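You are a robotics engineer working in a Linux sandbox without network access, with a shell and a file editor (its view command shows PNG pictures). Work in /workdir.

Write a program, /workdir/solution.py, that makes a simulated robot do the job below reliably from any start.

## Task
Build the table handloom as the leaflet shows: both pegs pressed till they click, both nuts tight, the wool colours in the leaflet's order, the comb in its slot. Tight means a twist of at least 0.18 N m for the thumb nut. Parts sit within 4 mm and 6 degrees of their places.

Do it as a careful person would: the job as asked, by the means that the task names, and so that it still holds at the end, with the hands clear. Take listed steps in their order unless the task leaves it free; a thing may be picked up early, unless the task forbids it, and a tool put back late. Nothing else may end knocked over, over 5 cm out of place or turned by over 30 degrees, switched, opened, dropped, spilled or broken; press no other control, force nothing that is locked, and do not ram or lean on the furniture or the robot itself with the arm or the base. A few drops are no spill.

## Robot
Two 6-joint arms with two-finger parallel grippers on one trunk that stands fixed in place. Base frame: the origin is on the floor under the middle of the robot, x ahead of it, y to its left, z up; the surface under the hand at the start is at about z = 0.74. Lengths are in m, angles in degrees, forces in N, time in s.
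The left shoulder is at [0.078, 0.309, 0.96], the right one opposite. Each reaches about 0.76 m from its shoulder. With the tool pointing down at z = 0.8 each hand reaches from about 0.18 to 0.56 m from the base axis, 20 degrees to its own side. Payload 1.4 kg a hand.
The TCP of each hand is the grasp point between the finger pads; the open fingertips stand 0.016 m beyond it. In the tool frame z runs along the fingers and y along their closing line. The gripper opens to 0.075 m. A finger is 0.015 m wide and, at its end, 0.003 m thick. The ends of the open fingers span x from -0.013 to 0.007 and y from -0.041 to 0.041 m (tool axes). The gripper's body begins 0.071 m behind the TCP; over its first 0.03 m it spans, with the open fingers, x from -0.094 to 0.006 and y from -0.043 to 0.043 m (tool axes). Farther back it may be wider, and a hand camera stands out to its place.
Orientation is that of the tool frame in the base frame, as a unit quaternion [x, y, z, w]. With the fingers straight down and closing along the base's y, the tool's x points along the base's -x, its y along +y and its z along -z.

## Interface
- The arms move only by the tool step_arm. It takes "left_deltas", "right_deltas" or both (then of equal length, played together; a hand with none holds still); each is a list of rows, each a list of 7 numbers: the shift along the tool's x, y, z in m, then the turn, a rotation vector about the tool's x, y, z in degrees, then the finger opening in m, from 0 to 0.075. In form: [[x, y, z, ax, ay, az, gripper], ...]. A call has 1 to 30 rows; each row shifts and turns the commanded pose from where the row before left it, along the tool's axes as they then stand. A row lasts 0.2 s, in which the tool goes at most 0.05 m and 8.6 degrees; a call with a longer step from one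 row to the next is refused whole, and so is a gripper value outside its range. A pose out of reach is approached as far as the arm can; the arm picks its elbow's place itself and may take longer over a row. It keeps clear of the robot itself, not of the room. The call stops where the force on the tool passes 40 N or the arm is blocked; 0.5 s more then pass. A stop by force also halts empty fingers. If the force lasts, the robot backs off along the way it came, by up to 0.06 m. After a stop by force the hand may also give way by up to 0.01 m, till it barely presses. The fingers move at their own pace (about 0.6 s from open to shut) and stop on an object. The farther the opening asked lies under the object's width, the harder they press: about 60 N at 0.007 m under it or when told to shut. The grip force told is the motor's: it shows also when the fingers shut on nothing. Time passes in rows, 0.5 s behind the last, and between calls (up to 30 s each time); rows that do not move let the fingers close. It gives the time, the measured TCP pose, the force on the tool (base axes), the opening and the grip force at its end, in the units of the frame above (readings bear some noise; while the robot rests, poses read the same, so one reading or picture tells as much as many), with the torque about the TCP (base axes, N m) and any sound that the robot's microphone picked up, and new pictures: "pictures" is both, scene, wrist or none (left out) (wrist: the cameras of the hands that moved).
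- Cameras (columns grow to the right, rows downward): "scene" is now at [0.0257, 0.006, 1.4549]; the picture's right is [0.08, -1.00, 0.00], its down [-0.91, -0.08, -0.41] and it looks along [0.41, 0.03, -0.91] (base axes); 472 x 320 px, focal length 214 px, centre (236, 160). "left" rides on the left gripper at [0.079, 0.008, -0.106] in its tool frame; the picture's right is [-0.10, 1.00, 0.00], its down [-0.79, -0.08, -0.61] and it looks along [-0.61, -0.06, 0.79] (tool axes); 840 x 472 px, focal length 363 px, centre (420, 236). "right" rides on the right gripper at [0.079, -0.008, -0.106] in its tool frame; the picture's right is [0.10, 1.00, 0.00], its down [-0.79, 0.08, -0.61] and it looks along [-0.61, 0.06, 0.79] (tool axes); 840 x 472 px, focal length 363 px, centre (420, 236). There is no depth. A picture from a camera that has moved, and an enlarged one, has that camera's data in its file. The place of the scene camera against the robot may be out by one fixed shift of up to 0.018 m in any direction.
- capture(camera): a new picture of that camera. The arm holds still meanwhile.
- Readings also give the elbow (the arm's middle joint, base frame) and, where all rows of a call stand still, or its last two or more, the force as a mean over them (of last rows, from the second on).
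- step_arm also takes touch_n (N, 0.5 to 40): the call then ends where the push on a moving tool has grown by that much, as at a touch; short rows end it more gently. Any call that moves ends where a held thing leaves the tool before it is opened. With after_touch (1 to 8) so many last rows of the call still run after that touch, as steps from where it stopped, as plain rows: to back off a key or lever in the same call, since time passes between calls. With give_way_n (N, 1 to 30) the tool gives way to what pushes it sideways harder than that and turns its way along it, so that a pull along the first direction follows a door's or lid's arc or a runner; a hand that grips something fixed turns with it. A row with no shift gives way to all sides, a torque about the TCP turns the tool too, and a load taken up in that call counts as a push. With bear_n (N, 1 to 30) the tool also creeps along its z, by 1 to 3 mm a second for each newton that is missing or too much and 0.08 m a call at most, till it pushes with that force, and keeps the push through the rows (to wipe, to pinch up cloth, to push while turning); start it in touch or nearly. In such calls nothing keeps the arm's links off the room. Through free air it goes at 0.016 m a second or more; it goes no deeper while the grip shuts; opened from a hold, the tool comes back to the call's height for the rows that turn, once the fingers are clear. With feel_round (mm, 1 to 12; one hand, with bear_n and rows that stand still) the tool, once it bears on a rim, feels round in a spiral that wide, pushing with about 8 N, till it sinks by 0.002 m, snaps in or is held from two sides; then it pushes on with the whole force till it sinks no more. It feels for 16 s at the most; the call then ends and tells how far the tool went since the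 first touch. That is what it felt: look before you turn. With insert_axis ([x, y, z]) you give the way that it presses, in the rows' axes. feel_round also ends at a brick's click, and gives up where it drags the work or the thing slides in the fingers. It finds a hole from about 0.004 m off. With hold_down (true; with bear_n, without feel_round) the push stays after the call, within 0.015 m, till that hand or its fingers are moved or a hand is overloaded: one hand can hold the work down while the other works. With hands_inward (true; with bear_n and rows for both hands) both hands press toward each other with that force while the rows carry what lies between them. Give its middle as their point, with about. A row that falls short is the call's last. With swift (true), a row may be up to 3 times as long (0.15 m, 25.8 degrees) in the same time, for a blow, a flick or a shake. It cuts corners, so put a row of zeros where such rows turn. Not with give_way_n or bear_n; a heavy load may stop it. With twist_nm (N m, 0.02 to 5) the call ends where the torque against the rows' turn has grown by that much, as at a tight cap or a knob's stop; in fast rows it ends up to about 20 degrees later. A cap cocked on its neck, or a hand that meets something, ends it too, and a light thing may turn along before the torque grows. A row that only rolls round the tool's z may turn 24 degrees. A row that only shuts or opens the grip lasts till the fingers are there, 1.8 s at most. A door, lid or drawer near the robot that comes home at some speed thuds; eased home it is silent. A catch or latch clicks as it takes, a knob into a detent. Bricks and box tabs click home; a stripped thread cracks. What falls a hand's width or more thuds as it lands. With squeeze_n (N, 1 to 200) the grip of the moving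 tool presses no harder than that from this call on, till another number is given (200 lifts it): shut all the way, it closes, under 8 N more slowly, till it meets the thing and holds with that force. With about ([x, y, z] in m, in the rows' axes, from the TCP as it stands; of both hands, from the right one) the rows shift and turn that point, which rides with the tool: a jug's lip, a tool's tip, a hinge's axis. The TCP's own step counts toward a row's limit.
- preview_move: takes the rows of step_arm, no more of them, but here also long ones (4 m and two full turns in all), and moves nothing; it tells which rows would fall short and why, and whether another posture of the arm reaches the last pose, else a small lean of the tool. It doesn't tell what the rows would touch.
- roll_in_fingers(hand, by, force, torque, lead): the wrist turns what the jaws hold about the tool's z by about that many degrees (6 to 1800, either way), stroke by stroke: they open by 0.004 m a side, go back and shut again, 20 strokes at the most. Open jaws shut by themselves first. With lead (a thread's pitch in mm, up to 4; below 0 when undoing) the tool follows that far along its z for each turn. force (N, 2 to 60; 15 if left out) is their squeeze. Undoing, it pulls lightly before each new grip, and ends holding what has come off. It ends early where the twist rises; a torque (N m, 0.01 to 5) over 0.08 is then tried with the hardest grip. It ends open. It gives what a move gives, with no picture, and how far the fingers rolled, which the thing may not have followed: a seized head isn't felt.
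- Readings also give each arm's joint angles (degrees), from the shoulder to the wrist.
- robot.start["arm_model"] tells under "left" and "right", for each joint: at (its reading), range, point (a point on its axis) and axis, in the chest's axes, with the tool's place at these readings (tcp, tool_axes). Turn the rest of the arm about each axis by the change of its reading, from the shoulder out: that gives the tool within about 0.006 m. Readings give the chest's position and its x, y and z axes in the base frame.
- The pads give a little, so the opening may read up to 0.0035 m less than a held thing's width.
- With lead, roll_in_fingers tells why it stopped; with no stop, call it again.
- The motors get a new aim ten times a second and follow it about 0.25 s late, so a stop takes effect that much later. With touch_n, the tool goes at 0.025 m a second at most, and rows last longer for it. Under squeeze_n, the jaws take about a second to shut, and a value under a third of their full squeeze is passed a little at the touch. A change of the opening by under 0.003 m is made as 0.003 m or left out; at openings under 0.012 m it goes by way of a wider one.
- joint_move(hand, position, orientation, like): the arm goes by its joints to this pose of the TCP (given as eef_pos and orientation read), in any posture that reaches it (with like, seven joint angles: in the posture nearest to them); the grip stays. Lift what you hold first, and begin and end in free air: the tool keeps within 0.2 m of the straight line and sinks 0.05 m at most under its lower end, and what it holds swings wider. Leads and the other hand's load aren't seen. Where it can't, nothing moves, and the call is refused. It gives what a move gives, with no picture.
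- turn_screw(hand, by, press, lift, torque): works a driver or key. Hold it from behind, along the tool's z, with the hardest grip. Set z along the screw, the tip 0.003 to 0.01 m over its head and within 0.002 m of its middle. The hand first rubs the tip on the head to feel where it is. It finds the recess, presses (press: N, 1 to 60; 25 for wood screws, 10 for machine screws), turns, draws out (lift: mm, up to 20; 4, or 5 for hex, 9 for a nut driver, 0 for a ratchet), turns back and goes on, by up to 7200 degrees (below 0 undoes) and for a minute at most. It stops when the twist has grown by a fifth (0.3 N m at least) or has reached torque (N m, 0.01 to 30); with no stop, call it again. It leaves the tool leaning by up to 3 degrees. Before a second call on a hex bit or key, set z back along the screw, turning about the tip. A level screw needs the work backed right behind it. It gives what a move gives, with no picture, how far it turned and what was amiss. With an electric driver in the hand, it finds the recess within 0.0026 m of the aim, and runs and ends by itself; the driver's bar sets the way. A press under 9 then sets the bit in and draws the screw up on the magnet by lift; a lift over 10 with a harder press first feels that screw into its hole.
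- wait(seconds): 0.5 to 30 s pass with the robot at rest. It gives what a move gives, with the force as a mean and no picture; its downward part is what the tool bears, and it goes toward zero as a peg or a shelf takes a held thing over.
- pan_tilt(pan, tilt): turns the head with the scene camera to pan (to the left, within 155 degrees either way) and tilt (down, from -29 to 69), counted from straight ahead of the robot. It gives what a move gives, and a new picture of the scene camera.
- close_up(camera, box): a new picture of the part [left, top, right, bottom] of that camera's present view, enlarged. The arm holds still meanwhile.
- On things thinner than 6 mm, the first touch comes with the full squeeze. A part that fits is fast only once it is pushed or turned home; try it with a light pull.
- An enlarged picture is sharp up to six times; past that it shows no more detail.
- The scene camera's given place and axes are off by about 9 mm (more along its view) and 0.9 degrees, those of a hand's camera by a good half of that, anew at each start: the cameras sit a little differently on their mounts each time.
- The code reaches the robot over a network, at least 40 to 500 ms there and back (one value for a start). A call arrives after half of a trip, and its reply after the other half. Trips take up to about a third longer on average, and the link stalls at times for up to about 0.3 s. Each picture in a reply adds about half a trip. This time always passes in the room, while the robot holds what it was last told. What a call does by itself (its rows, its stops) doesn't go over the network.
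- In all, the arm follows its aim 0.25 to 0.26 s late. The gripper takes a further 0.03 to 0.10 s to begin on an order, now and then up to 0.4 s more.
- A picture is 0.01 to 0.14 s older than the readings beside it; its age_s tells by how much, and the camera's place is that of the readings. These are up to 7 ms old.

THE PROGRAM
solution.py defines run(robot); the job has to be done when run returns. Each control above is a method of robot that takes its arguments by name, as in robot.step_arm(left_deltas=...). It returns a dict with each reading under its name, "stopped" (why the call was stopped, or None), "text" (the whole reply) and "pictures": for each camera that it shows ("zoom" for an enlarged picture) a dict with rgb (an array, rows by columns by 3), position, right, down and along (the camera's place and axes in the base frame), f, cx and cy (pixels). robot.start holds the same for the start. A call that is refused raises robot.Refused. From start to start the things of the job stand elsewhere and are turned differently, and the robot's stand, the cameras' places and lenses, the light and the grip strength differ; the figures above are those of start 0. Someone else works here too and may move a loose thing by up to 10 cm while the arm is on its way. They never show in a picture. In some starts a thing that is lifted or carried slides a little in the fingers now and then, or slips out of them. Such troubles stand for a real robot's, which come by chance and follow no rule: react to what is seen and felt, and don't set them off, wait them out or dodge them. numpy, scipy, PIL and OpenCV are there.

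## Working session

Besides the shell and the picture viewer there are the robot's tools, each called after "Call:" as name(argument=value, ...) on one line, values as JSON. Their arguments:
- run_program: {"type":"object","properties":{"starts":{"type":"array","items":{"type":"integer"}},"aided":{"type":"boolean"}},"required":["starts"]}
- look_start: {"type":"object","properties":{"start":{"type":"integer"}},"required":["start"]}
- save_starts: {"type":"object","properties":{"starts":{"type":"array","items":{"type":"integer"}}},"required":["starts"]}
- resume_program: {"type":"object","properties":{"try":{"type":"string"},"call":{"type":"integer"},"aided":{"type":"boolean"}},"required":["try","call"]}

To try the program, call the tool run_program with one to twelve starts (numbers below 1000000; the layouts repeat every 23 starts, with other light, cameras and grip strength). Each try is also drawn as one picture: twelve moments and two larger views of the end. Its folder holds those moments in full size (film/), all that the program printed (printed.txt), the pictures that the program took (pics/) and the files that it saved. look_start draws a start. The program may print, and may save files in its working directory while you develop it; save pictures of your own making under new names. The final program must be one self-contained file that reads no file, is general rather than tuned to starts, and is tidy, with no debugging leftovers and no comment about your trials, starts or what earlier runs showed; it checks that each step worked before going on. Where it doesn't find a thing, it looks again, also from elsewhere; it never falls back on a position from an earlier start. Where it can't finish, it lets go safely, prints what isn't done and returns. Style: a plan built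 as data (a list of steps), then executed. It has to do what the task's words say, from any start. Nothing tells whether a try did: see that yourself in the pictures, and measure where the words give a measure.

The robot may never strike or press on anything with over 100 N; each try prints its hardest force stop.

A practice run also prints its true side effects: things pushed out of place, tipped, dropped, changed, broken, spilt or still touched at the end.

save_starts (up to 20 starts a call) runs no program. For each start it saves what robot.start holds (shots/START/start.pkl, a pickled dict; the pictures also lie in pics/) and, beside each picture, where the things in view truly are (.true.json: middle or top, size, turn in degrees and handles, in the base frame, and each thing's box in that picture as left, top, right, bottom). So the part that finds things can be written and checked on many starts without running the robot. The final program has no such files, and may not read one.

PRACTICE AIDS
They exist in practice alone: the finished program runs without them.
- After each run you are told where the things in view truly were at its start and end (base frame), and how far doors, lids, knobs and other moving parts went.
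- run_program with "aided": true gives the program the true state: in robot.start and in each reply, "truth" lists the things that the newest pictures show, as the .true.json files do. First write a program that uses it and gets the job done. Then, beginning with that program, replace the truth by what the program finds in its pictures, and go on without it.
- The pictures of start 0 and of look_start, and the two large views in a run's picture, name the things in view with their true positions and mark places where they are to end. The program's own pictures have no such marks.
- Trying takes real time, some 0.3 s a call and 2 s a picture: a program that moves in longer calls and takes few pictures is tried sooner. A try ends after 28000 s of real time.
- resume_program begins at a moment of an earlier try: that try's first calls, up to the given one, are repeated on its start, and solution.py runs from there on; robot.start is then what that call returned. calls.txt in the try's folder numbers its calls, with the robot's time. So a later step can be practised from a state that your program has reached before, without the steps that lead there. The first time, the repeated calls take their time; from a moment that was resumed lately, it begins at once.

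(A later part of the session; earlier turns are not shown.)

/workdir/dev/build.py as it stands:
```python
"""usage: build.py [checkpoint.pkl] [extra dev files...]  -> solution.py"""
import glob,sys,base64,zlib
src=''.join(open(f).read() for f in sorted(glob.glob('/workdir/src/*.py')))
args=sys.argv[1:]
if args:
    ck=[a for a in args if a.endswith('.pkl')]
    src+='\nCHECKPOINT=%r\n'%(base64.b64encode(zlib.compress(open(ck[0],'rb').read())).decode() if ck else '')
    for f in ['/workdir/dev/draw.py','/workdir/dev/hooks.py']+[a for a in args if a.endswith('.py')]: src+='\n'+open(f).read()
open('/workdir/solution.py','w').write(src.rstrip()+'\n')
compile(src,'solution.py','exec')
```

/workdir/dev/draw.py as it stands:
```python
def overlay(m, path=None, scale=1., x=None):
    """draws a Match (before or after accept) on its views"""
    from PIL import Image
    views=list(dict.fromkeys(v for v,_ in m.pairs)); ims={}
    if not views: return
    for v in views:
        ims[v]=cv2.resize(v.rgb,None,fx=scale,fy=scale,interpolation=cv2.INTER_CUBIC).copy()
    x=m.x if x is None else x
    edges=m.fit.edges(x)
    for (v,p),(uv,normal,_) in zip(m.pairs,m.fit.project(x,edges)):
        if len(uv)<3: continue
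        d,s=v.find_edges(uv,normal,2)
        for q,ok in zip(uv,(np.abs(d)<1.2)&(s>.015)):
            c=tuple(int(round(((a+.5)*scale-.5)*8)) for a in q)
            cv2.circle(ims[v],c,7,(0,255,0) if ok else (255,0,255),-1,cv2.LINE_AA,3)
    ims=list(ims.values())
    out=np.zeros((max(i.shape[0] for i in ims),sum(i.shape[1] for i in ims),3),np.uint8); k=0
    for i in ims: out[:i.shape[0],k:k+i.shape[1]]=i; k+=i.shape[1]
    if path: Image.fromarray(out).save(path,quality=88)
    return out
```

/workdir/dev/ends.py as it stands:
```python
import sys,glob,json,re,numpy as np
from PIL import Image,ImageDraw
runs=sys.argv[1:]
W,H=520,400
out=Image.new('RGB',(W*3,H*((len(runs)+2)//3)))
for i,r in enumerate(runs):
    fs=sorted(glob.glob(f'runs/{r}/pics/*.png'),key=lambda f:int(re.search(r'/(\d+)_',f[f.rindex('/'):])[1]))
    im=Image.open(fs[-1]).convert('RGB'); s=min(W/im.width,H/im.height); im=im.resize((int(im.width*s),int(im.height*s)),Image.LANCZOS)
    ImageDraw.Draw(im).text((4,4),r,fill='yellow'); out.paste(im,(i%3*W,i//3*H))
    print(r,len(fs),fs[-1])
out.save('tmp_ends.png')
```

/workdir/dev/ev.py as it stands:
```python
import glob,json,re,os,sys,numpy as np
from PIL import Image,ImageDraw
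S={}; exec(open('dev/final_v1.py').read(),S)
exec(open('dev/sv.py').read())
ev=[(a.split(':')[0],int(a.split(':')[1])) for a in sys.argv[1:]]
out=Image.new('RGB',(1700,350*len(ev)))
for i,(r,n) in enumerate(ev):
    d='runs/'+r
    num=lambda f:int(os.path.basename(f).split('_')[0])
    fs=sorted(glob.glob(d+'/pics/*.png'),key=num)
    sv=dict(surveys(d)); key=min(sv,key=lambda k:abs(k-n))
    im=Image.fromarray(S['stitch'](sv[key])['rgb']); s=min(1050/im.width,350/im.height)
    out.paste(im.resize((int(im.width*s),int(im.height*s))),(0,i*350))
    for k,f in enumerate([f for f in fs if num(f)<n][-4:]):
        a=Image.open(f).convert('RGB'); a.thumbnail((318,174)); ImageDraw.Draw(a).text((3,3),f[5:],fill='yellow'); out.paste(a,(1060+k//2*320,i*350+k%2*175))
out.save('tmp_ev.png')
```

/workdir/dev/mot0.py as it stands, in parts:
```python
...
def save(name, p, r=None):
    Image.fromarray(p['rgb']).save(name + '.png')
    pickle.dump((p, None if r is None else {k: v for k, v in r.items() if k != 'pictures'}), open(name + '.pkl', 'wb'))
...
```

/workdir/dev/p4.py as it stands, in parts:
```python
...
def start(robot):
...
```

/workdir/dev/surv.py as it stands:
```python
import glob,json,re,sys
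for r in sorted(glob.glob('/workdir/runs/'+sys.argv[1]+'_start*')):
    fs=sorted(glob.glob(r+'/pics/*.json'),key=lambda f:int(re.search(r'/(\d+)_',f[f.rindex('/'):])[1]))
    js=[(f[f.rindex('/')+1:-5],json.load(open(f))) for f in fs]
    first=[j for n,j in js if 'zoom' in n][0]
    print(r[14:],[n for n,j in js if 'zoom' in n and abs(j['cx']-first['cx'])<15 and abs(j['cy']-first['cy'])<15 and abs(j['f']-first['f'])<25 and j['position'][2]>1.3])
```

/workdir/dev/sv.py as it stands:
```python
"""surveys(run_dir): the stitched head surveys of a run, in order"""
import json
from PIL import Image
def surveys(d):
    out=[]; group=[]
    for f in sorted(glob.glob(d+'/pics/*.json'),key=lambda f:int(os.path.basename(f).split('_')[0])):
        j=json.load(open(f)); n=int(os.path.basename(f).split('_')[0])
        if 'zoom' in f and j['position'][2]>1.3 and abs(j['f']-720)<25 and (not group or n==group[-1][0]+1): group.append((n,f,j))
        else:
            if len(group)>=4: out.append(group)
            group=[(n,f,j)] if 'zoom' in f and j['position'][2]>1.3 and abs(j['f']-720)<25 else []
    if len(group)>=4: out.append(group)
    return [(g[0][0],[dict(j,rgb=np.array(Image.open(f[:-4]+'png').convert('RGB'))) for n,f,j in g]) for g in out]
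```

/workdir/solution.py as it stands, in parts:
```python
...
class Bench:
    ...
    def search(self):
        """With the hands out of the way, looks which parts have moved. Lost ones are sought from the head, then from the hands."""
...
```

View /workdir/tmp_ends.png

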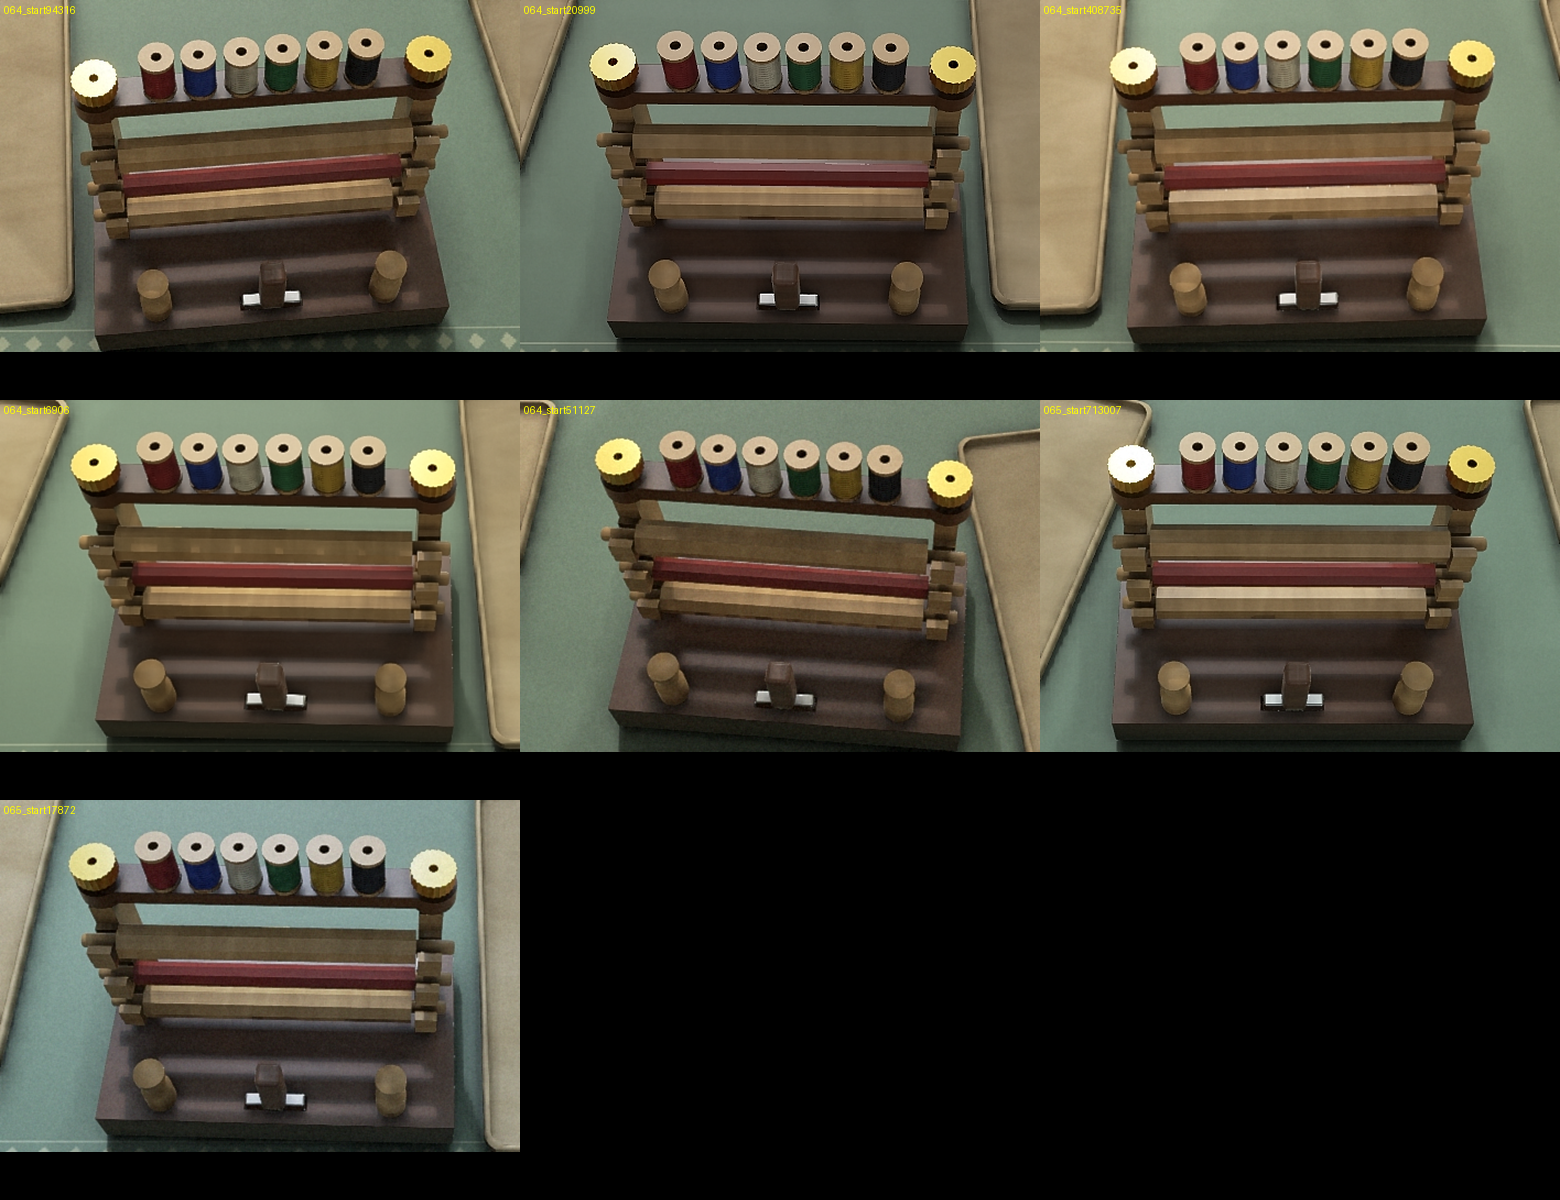

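```bash
cd /workdir && python dev/ev.py 064_start20999:1371 064_start6906:497 065_start17872:177
```

```text
(no output)
```

View /workdir/tmp_ev.png

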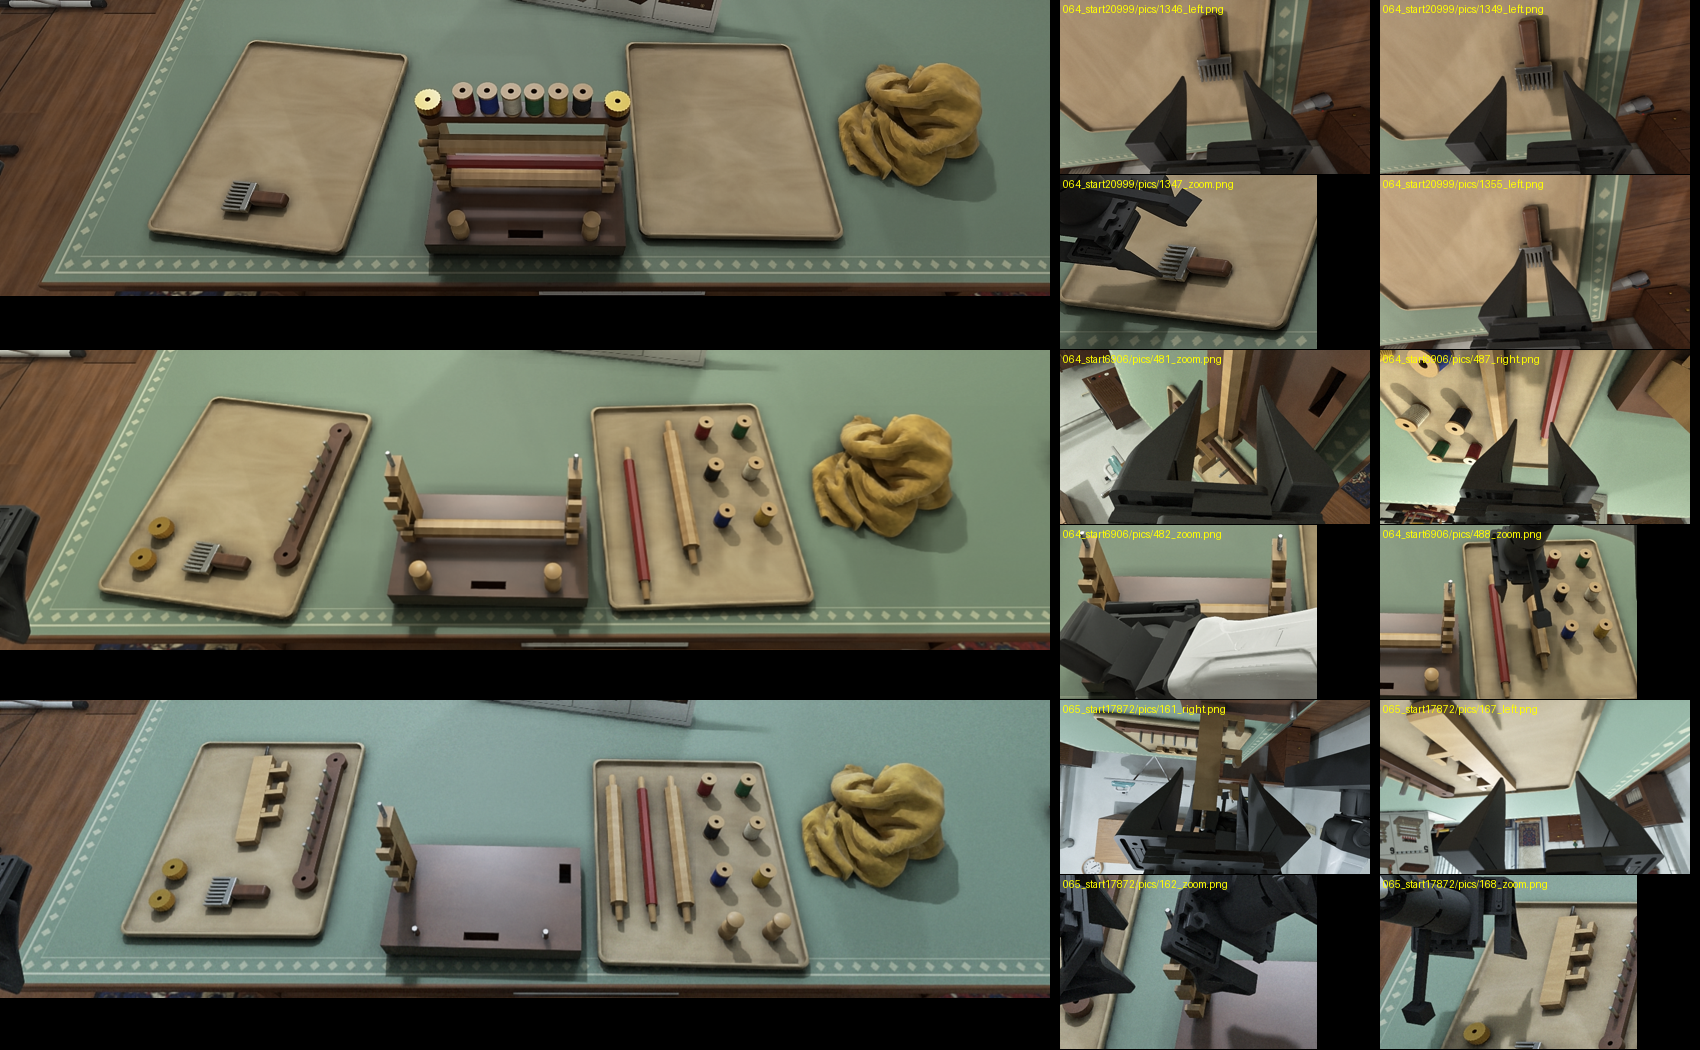

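```bash
cd /workdir && python dev/build.py && cp solution.py dev/final_v3.py && diff dev/final_v2.py solution.py; python -m pyflakes solution.py 2>/dev/null; python -c "
import ast;ast.parse(open('solution.py').read());print('ok')"; ls runs | grep -E "start(283943|920032|3463|598020|150494|69030)$"; tail -n 1 dev/mem.log
```

```text
937,938d936
<             sights = [(view, part.shape, part.carrier) for view, part in self.pairs]
<             self.fit = Fit(sights, self.place, self.ends[-1], screens and self.blockers)
939a938,943
> 
>     @property
>     def fit(self):
>         """Made anew for each use, since a kept one would refer back to the match and hold its pictures in memory."""
>         sights = [(view, part.shape, part.carrier) for view, part in self.pairs]
>         return Fit(sights, self.place, self.ends[-1], self.screens and self.blockers)
ok
12:12:34 avail=3563 oom=1 PID:0 
```

Call:
run_program(starts=[283943,920032,3463,598020,150494,69030])

```text
start 283943: the program ran to its end; ended at 1850 s after 1385 calls; force stops 0; side effects: none; picture: runs/066_start283943/film.png
truly, at the start (base frame, m): loom base middle [0.563, 0.118, 0.767], turned -74.0 degrees; warp beam middle [0.481, -0.114, 0.757], turned 11.0 degrees; red heddle rod middle [0.49, -0.16, 0.754], turned 11.0 degrees; warp beam middle [0.499, -0.206, 0.757], turned 11.0 degrees; loom upright middle [0.528, 0.532, 0.754], turned -82.0 degrees; loom upright middle [0.534, 0.444, 0.754], turned -82.0 degrees; bobbin rail middle [0.506, 0.345, 0.766], turned 4.0 degrees; red wool bobbin middle [0.612, -0.239, 0.764], turned -79.0 degrees; blue wool bobbin middle [0.455, -0.269, 0.764], turned -79.0 degrees; cream wool bobbin middle [0.545, -0.313, 0.764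], turned -79.0 degrees; green wool bobbin middle [0.623, -0.298, 0.764], turned -79.0 degrees; yellow wool bobbin middle [0.466, -0.328, 0.764], turned -79.0 degrees; black wool bobbin middle [0.533, -0.254, 0.764], turned -79.0 degrees; small beating comb middle [0.369, 0.425, 0.755], turned -176.0 degrees; warping peg middle [0.376, -0.284, 0.77], turned -79.0 degrees; thumb nut middle [0.347, 0.527, 0.755], turned -86.0 degrees
truly, at the end (base frame, m): loom base middle [0.383, 0.071, 0.767], turned -92.0 degrees; warp beam middle [0.391, 0.071, 0.801], turned 88.0 degrees; red heddle rod middle [0.391, 0.072, 0.845], turned 88.0 degrees; warp beam middle [0.391, 0.071, 0.889], turned 88.0 degrees; loom upright middle [0.401, -0.04, 0.843], turned -92.0 degrees; loom upright middle [0.407, 0.181, 0.843], turned -92.0 degrees; bobbin rail middle [0.418, 0.07, 0.932], turned -91.0 degrees; red wool bobbin middle [0.42, 0.137, 0.944], turned 10.0 degrees; blue wool bobbin middle [0.418, 0.11, 0.944], turned -20.0 degrees; cream wool bobbin middle [0.419, 0.084, 0.944], turned 69.0 degrees; green wool bobbin middle [0.417, 0.056, 0.944], turned -21.0 degrees; yellow wool bobbin middle [0.416, 0.03, 0.944], turned 12.0 degrees; black wool bobbin middle [0.416, 0.002, 0.944], turned -3.0 degrees; small beating comb middle [0.321, 0.072, 0.789], turned -92.0 degrees; warping peg middle [0.325, 0.158, 0.8], turned 85.0 degrees; thumb nut middle [0.414, -0.04, 0.935], turned -129.0 degrees
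The loom is built.

start 920032: the program ran to its end; ended at 2327 s after 1566 calls; force stops 0; side effects: none; picture: runs/066_start920032/film.png
truly, at the start (base frame, m): loom base middle [0.542, 0.082, 0.767], turned -87.0 degrees; warp beam middle [0.49, -0.174, 0.757], turned 0.0 degrees; red heddle rod middle [0.49, -0.22, 0.754], turned 0.0 degrees; warp beam middle [0.491, -0.267, 0.757], turned 0.0 degrees; loom upright middle [0.521, 0.462, 0.754], turned -86.0 degrees; loom upright middle [0.521, 0.374, 0.754], turned -86.0 degrees; bobbin rail middle [0.485, 0.277, 0.766], turned 0.0 degrees; red wool bobbin middle [0.596, -0.32, 0.764], turned -90.0 degrees; blue wool bobbin middle [0.436, -0.321, 0.764], turned -90.0 degrees; cream wool bobbin middle [0.516, -0.381, 0.764], turned -90.0 degrees; green wool bobbin middle [0.596, -0.381, 0.764], turned -90.0 degrees; yellow wool bobbin middle [0.436, -0.381, 0.764], turned -90.0 degrees; black wool bobbin middle [0.516, -0.321, 0.764], turned -90.0 degrees; small beating comb middle [0.355, 0.368, 0.755], turned 180.0 degrees; warping peg middle [0.356, -0.321, 0.77], turned -90.0 degrees; thumb nut middle [0.34, 0.471, 0.755], turned -90.0 degrees
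truly, at the end (base frame, m): loom base middle [0.369, 0.009, 0.767], turned -93.0 degrees; warp beam middle [0.376, 0.009, 0.801], turned 87.0 degrees; red heddle rod middle [0.376, 0.007, 0.845], turned 88.0 degrees; warp beam middle [0.376, 0.007, 0.889], turned 87.0 degrees; loom upright middle [0.385, -0.102, 0.843], turned -93.0 degrees; loom upright middle [0.395, 0.118, 0.843], turned -93.0 degrees; bobbin rail middle [0.404, 0.007, 0.932], turned -93.0 degrees; red wool bobbin middle [0.407, 0.074, 0.944], turned -10.0 degrees; blue wool bobbin middle [0.406, 0.047, 0.944], turned 22.0 degrees; cream wool bobbin middle [0.405, 0.02, 0.944], turned 66.0 degrees; green wool bobbin middle [0.403, -0.007, 0.944], turned 21.0 degrees; yellow wool bobbin middle [0.402, -0.033, 0.944], turned -25.0 degrees; black wool bobbin middle [0.401, -0.06, 0.944], turned 43.0 degrees; small beating comb middle [0.307, 0.011, 0.789], turned -92.0 degrees; warping peg middle [0.313, 0.097, 0.8], turned -16.0 degrees; thumb nut middle [0.409, 0.117, 0.935], turned 148.0 degrees
The loom is built.

start 3463: the program ran to its end; ended at 2035 s after 1449 calls; force stops 0; side effects: none; picture: runs/066_start3463/film.png
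truly, at the start (base frame, m): loom base middle [0.631, -0.08, 0.767], turned -99.0 degrees; warp beam middle [0.508, -0.317, 0.757], turned 7.0 degrees; red heddle rod middle [0.513, -0.363, 0.754], turned 7.0 degrees; warp beam middle [0.519, -0.409, 0.757], turned 7.0 degrees; loom upright middle [0.565, 0.337, 0.754], turned -87.0 degrees; loom upright middle [0.564, 0.249, 0.754], turned -87.0 degrees; bobbin rail middle [0.527, 0.153, 0.766], turned -1.0 degrees; red wool bobbin middle [0.629, -0.45, 0.764], turned -83.0 degrees; blue wool bobbin middle [0.471, -0.469, 0.764], turned -83.0 degrees; cream wool bobbin middle [0.557, -0.52, 0.764], turned -83.0 degrees; green wool bobbin middle [0.637, -0.51, 0.764], turned -83.0 degrees; yellow wool bobbin middle [0.478, -0.529, 0.764], turned -83.0 degrees; black wool bobbin middle [0.55, -0.46, 0.764], turned -83.0 degrees; small beating comb middle [0.398, 0.245, 0.755], turned 179.0 degrees; warping peg middle [0.391, -0.478, 0.77], turned -83.0 degrees; thumb nut middle [0.384, 0.348, 0.755], turned -91.0 degrees
truly, at the end (base frame, m): loom base middle [0.397, -0.04, 0.767], turned -88.0 degrees; warp beam middle [0.404, -0.041, 0.801], turned 92.0 degrees; red heddle rod middle [0.404, -0.042, 0.845], turned 92.0 degrees; warp beam middle [0.405, -0.041, 0.889], turned 92.0 degrees; loom upright middle [0.422, -0.149, 0.843], turned -88.0 degrees; loom upright middle [0.415, 0.07, 0.843], turned -88.0 degrees; bobbin rail middle [0.432, -0.039, 0.932], turned -88.0 degrees; red wool bobbin middle [0.429, 0.028, 0.944], turned -6.0 degrees; blue wool bobbin middle [0.43, 0.001, 0.944], turned 82.0 degrees; cream wool bobbin middle [0.431, -0.026, 0.944], turned 86.0 degrees; green wool bobbin middle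 [0.432, -0.052, 0.944], turned 26.0 degrees; yellow wool bobbin middle [0.432, -0.08, 0.944], turned -25.0 degrees; black wool bobbin middle [0.434, -0.106, 0.944], turned 68.0 degrees; small beating comb middle [0.335, -0.043, 0.789], turned -89.0 degrees; warping peg middle [0.334, 0.043, 0.801], turned -22.0 degrees; thumb nut middle [0.435, -0.149, 0.935], turned -133.0 degrees
The loom is built.

start 598020: the program ran to its end; ended at 2392 s after 1406 calls; force stops 0; side effects: none; picture: runs/066_start598020/film.png
truly, at the start (base frame, m): loom base middle [0.564, -0.085, 0.767], turned -111.0 degrees; warp beam middle [0.488, -0.326, 0.757], turned -7.0 degrees; red heddle rod middle [0.483, -0.372, 0.754], turned -7.0 degrees; warp beam middle [0.477, -0.418, 0.757], turned -7.0 degrees; loom upright middle [0.512, 0.339, 0.754], turned -78.0 degrees; loom upright middle [0.524, 0.252, 0.754], turned -78.0 degrees; bobbin rail middle [0.502, 0.151, 0.766], turned 8.0 degrees; red wool bobbin middle [0.576, -0.484, 0.764], turned -97.0 degrees; blue wool bobbin middle [0.417, -0.466, 0.764], turned -97.0 degrees; cream wool bobbin middle [0.489, -0.535, 0.764], turned -97.0 degrees; green wool bobbin middle [0.569, -0.544, 0.764], turned -97.0 degrees; yellow wool bobbin middle [0.41, -0.526, 0.764], turned -97.0 degrees; black wool bobbin middle [0.496, -0.475, 0.764], turned -97.0 degrees; small beating comb middle [0.36, 0.223, 0.755], turned -172.0 degrees; warping peg middle [0.337, -0.457, 0.77], turned -97.0 degrees; thumb nut middle [0.331, 0.323, 0.755], turned -82.0 degrees
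truly, at the end (base frame, m): loom base middle [0.354, -0.07, 0.767], turned -90.0 degrees; warp beam middle [0.361, -0.069, 0.801], turned 90.0 degrees; red heddle rod middle [0.362, -0.069, 0.845], turned 90.0 degrees; warp beam middle [0.362, -0.071, 0.889], turned 90.0 degrees; loom upright middle [0.375, -0.18, 0.843], turned -91.0 degrees; loom upright middle [0.376, 0.04, 0.843], turned -91.0 degrees; bobbin rail middle [0.389, -0.07, 0.932], turned -90.0 degrees; red wool bobbin middle [0.389, -0.003, 0.944], turned 23.0 degrees; blue wool bobbin middle [0.389, -0.03, 0.944], turned 68.0 degrees; cream wool bobbin middle [0.389, -0.056, 0.944], turned 68.0 degrees; green wool bobbin middle [0.389, -0.084, 0.944], turned 23.0 degrees; yellow wool bobbin middle [0.389, -0.111, 0.944], turned 68.0 degrees; black wool bobbin middle [0.389, -0.138, 0.944], turned 99.0 degrees; small beating comb middle [0.292, -0.07, 0.789], turned -91.0 degrees; warping peg middle [0.294, 0.015, 0.8], turned -7.0 degrees; thumb nut middle [0.389, -0.18, 0.935], turned -124.0 degrees
The loom is built.

start 150494: the program ran to its end; ended at 1892 s after 1440 calls; force stops 0; side effects: none; picture: runs/066_start150494/film.png
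truly, at the start (base frame, m): loom base middle [0.599, -0.013, 0.767], turned -93.0 degrees; warp beam middle [0.539, -0.218, 0.757], turned -1.0 degrees; red heddle rod middle [0.538, -0.264, 0.754], turned -1.0 degrees; warp beam middle [0.538, -0.311, 0.757], turned -1.0 degrees; loom upright middle [0.594, 0.419, 0.754], turned -92.0 degrees; loom upright middle [0.585, 0.331, 0.754], turned -92.0 degrees; bobbin rail middle [0.54, 0.239, 0.766], turned -6.0 degrees; red wool bobbin middle [0.642, -0.366, 0.764], turned -91.0 degrees; blue wool bobbin middle [0.482, -0.364, 0.764], turned -91.0 degrees; yellow wool bobbin middle [0.481, -0.424, 0.764], turned -91.0 degrees; black wool bobbin middle [0.562, -0.365, 0.764], turned -91.0 degrees; small beating comb middle [0.419, 0.342, 0.755], turned 174.0 degrees; warping peg middle [0.402, -0.363, 0.77], turned -91.0 degrees; thumb nut middle [0.414, 0.446, 0.755], turned -96.0 degrees; warping peg middle [0.401, -0.423, 0.77], turned -91.0 degrees; thumb nut middle [0.464, 0.441, 0.755], turned -96.0 degrees
truly, at the end (base frame, m): loom base middle [0.401, -0.006, 0.767], turned -89.0 degrees; warp beam middle [0.408, -0.006, 0.801], turned 91.0 degrees; red heddle rod middle [0.408, -0.005, 0.845], turned 91.0 degrees; warp beam middle [0.408, -0.007, 0.889], turned 91.0 degrees; loom upright middle [0.424, -0.116, 0.843], turned -89.0 degrees; loom upright middle [0.42, 0.105, 0.843], turned -90.0 degrees; bobbin rail middle [0.436, -0.006, 0.932], turned -89.0 degrees; red wool bobbin middle [0.435, 0.061, 0.944], turned 8.0 degrees; blue wool bobbin middle [0.435, 0.035, 0.944], turned 45.0 degrees; cream wool bobbin middle [0.436, 0.007, 0.944], turned 69.0 degrees; green wool bobbin middle [0.436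, -0.02, 0.944], turned 23.0 degrees; yellow wool bobbin middle [0.436, -0.047, 0.944], turned 22.0 degrees; black wool bobbin middle [0.436, -0.074, 0.944], turned -22.0 degrees; small beating comb middle [0.338, -0.008, 0.789], turned -89.0 degrees; warping peg middle [0.339, 0.078, 0.801], turned -15.0 degrees; thumb nut middle [0.434, 0.105, 0.935], turned -167.0 degrees
The loom is built.

start 69030: the program ran to its end; ended at 2006 s after 1465 calls; force stops 0; side effects: none; picture: runs/066_start69030/film.png
truly, at the start (base frame, m): loom base middle [0.546, -0.11, 0.767], turned -89.0 degrees; warp beam middle [0.467, -0.317, 0.757], turned 3.0 degrees; red heddle rod middle [0.47, -0.363, 0.754], turned 3.0 degrees; warp beam middle [0.472, -0.41, 0.757], turned 3.0 degrees; loom upright middle [0.571, 0.308, 0.754], turned -103.0 degrees; loom upright middle [0.545, 0.224, 0.754], turned -103.0 degrees; bobbin rail middle [0.482, 0.142, 0.766], turned -17.0 degrees; red wool bobbin middle [0.579, -0.459, 0.764], turned -87.0 degrees; blue wool bobbin middle [0.419, -0.466, 0.764], turned -87.0 degrees; yellow wool bobbin middle [0.422, -0.527, 0.764], turned -87.0 degrees; black wool bobbin middle [0.499, -0.463, 0.764], turned -87.0 degrees; small beating comb middle [0.385, 0.267, 0.755], turned 163.0 degrees; warping peg middle [0.339, -0.47, 0.77], turned -87.0 degrees; thumb nut middle [0.401, 0.37, 0.755], turned -107.0 degrees; warping peg middle [0.342, -0.53, 0.77], turned -87.0 degrees; thumb nut middle [0.449, 0.355, 0.755], turned -107.0 degrees
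truly, at the end (base frame, m): loom base middle [0.378, -0.052, 0.767], turned -90.0 degrees; warp beam middle [0.385, -0.053, 0.801], turned 90.0 degrees; red heddle rod middle [0.386, -0.053, 0.845], turned 90.0 degrees; warp beam middle [0.385, -0.053, 0.889], turned 90.0 degrees; loom upright middle [0.4, -0.162, 0.843], turned -89.0 degrees; loom upright middle [0.398, 0.057, 0.843], turned -90.0 degrees; bobbin rail middle [0.413, -0.052, 0.932], turned -90.0 degrees; red wool bobbin middle [0.412, 0.015, 0.944], turned -9.0 degrees; blue wool bobbin middle [0.412, -0.012, 0.944], turned -20.0 degrees; cream wool bobbin middle [0.412, -0.038, 0.944], turned 48.0 degrees; green wool bobbin middle [0.413, -0.065, 0.944], turned 23.0 degrees; yellow wool bobbin middle [0.413, -0.093, 0.944], turned 48.0 degrees; black wool bobbin middle [0.413, -0.12, 0.944], turned -42.0 degrees; small beating comb middle [0.316, -0.052, 0.789], turned -90.0 degrees; warping peg middle [0.317, 0.032, 0.8], turned -45.0 degrees; thumb nut middle [0.412, 0.057, 0.935], turned -122.0 degrees
The loom is built.
```

```bash
cd /workdir && cmp solution.py dev/final_v3.py && echo "solution.py = v3"; python - <<'E'
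import re,collections
peak=collections.defaultdict(int); low=1e9; oom=set()
for l in open('dev/mem.log'):
    m=re.search(r'avail=(\d+) oom=(\d+)',l)
    if not m: continue
    low=min(low,int(m[1])); oom.add(m[2])
    for p,r in re.findall(r' (\d+):(\d+)',l[8:]): peak[p]=max(peak[p],int(r))
print('least available MB',low,'oom counts',oom,'peaks',dict(peak))
E
tail -n 1 dev/mem.log; python dev/ends.py $(ls runs | grep '^066_'); python dev/surv.py 066
```

```text
solution.py = v3
least available MB 2371 oom counts {'1'} peaks {'31938': 576, '32391': 165, '413': 101, '622': 282, '629': 288, '637': 254, '641': 239, '688': 249, '696': 242}
12:55:51 avail=3574 oom=1 PID:0 
066_start150494 592 runs/066_start150494/pics/1504_zoom.png
066_start283943 578 runs/066_start283943/pics/1446_zoom.png
066_start3463 585 runs/066_start3463/pics/1515_zoom.png
066_start598020 584 runs/066_start598020/pics/1475_zoom.png
066_start69030 603 runs/066_start69030/pics/1527_zoom.png
066_start920032 644 runs/066_start920032/pics/1632_zoom.png
066_start150494 ['007_zoom', '487_zoom']
066_start283943 ['007_zoom']
066_start3463 ['005_zoom']
066_start598020 ['007_zoom']
066_start69030 ['007_zoom']
066_start920032 ['007_zoom']
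```

View /workdir/tmp_ends.png

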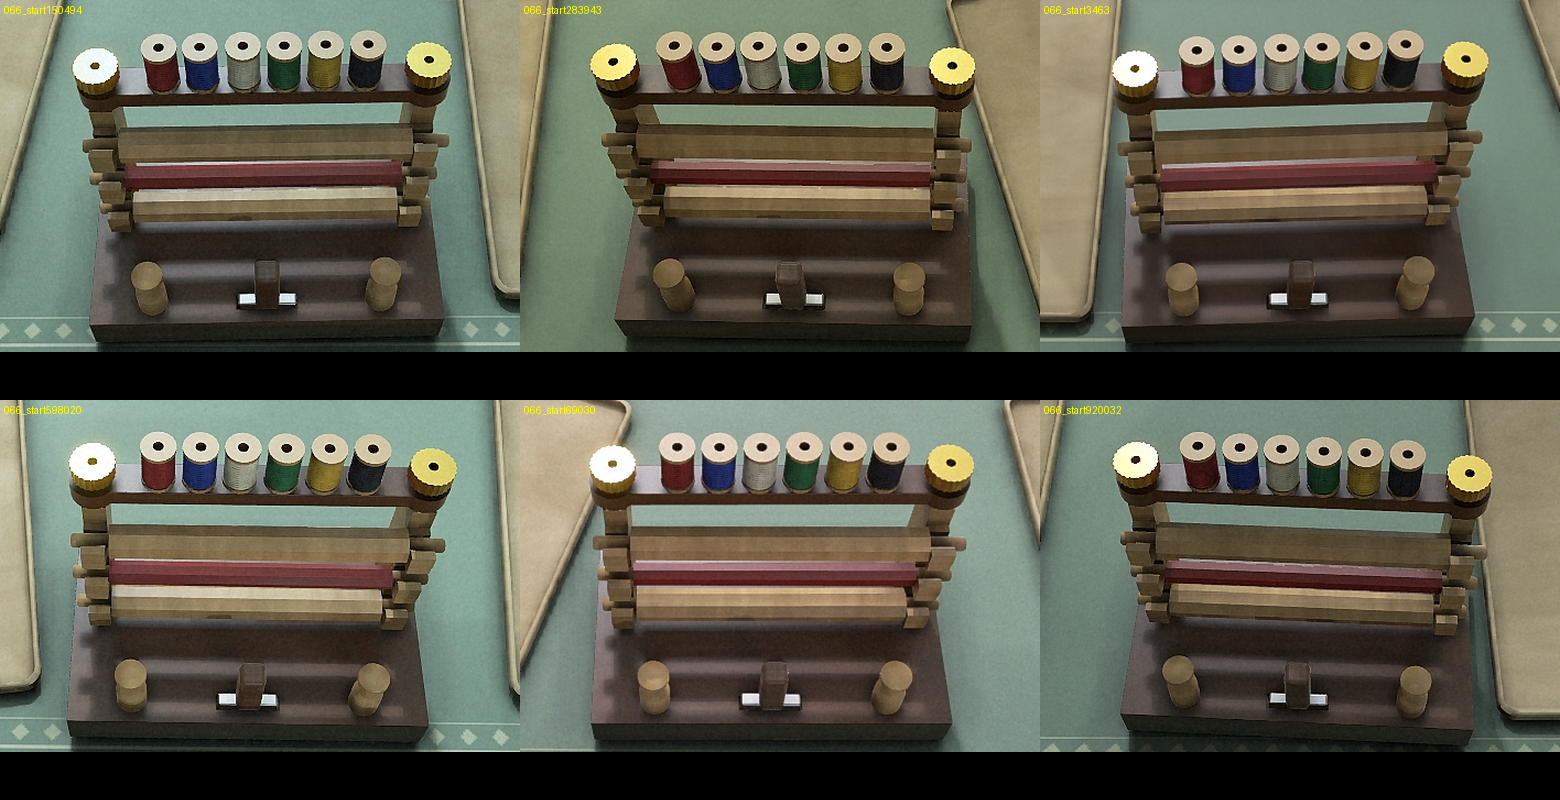

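```bash
cd /workdir && python dev/ev.py 066_start150494:487 && python - <<'E'
import os,re,random
used={int(re.search(r'start(\d+)',d)[1]) for d in os.listdir('runs') if 'start' in d}|{int(d) for d in os.listdir('shots') if d.isdigit()}
random.seed(5)
for ls in ((3,4,10,11,12,14),(15,17,18,19,22,16)):
    ns=[l+23*random.randrange(100,43000) for l in ls]; print(ns,[n in used for n in ns])
E
```

```text
[941209, 387324, 542718, 985124, 801240, 46014] [False, False, False, False, False, False]
[704160, 377700, 980531, 80473, 238739, 172953] [False, False, False, False, False, False]
```

View /workdir/tmp_ev.png

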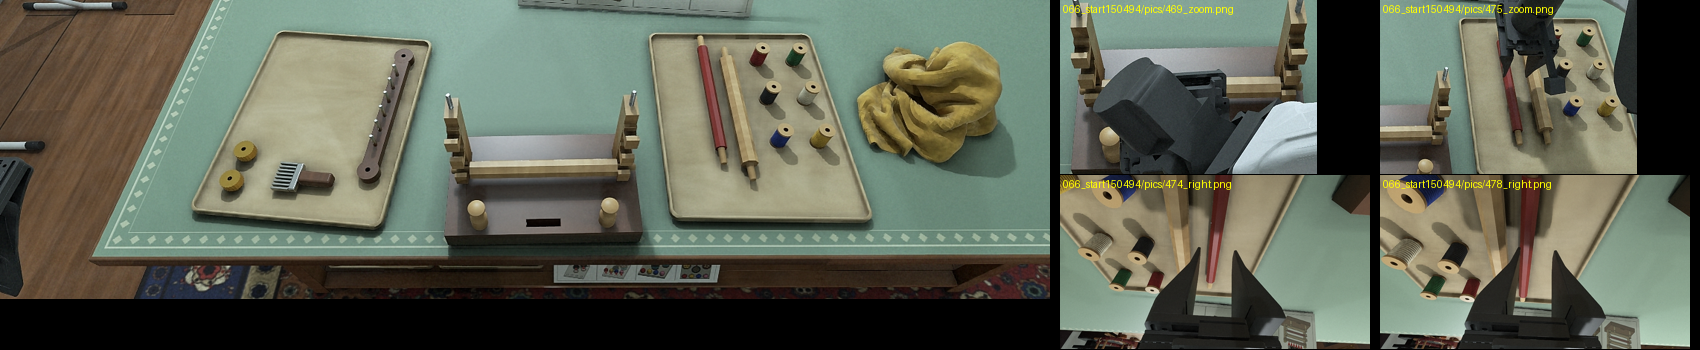

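```bash
cd /workdir && python - <<'E'
import glob,json,re,os,sys,numpy as np
from PIL import Image
S={}; exec(open('dev/final_v1.py').read(),S)
exec(open('dev/sv.py').read())
sv=dict(surveys('runs/066_start150494')); k=min(sv)
im=Image.fromarray(S['stitch'](sv[k])['rgb']); s=im.width/1050; print(im.size)
c=im.crop([int(v*s) for v in (500,235,780,299)]); c=c.resize((c.width*3,c.height*3),Image.LANCZOS)
f=sorted(glob.glob('runs/066_start150494/pics/*scene.png'),key=lambda f:int(os.path.basename(f).split('_')[0])); print(f)
out=Image.new('RGB',(max(c.width,1416),c.height+960)); out.paste(c,(0,0)); out.paste(Image.open(f[-1]).convert('RGB').resize((1416,960),Image.LANCZOS),(0,c.height)); out.save('tmp_sheet.png')
E
```

```text
(1375, 389)
['runs/066_start150494/pics/000_scene.png', 'runs/066_start150494/pics/006_scene.png']
```

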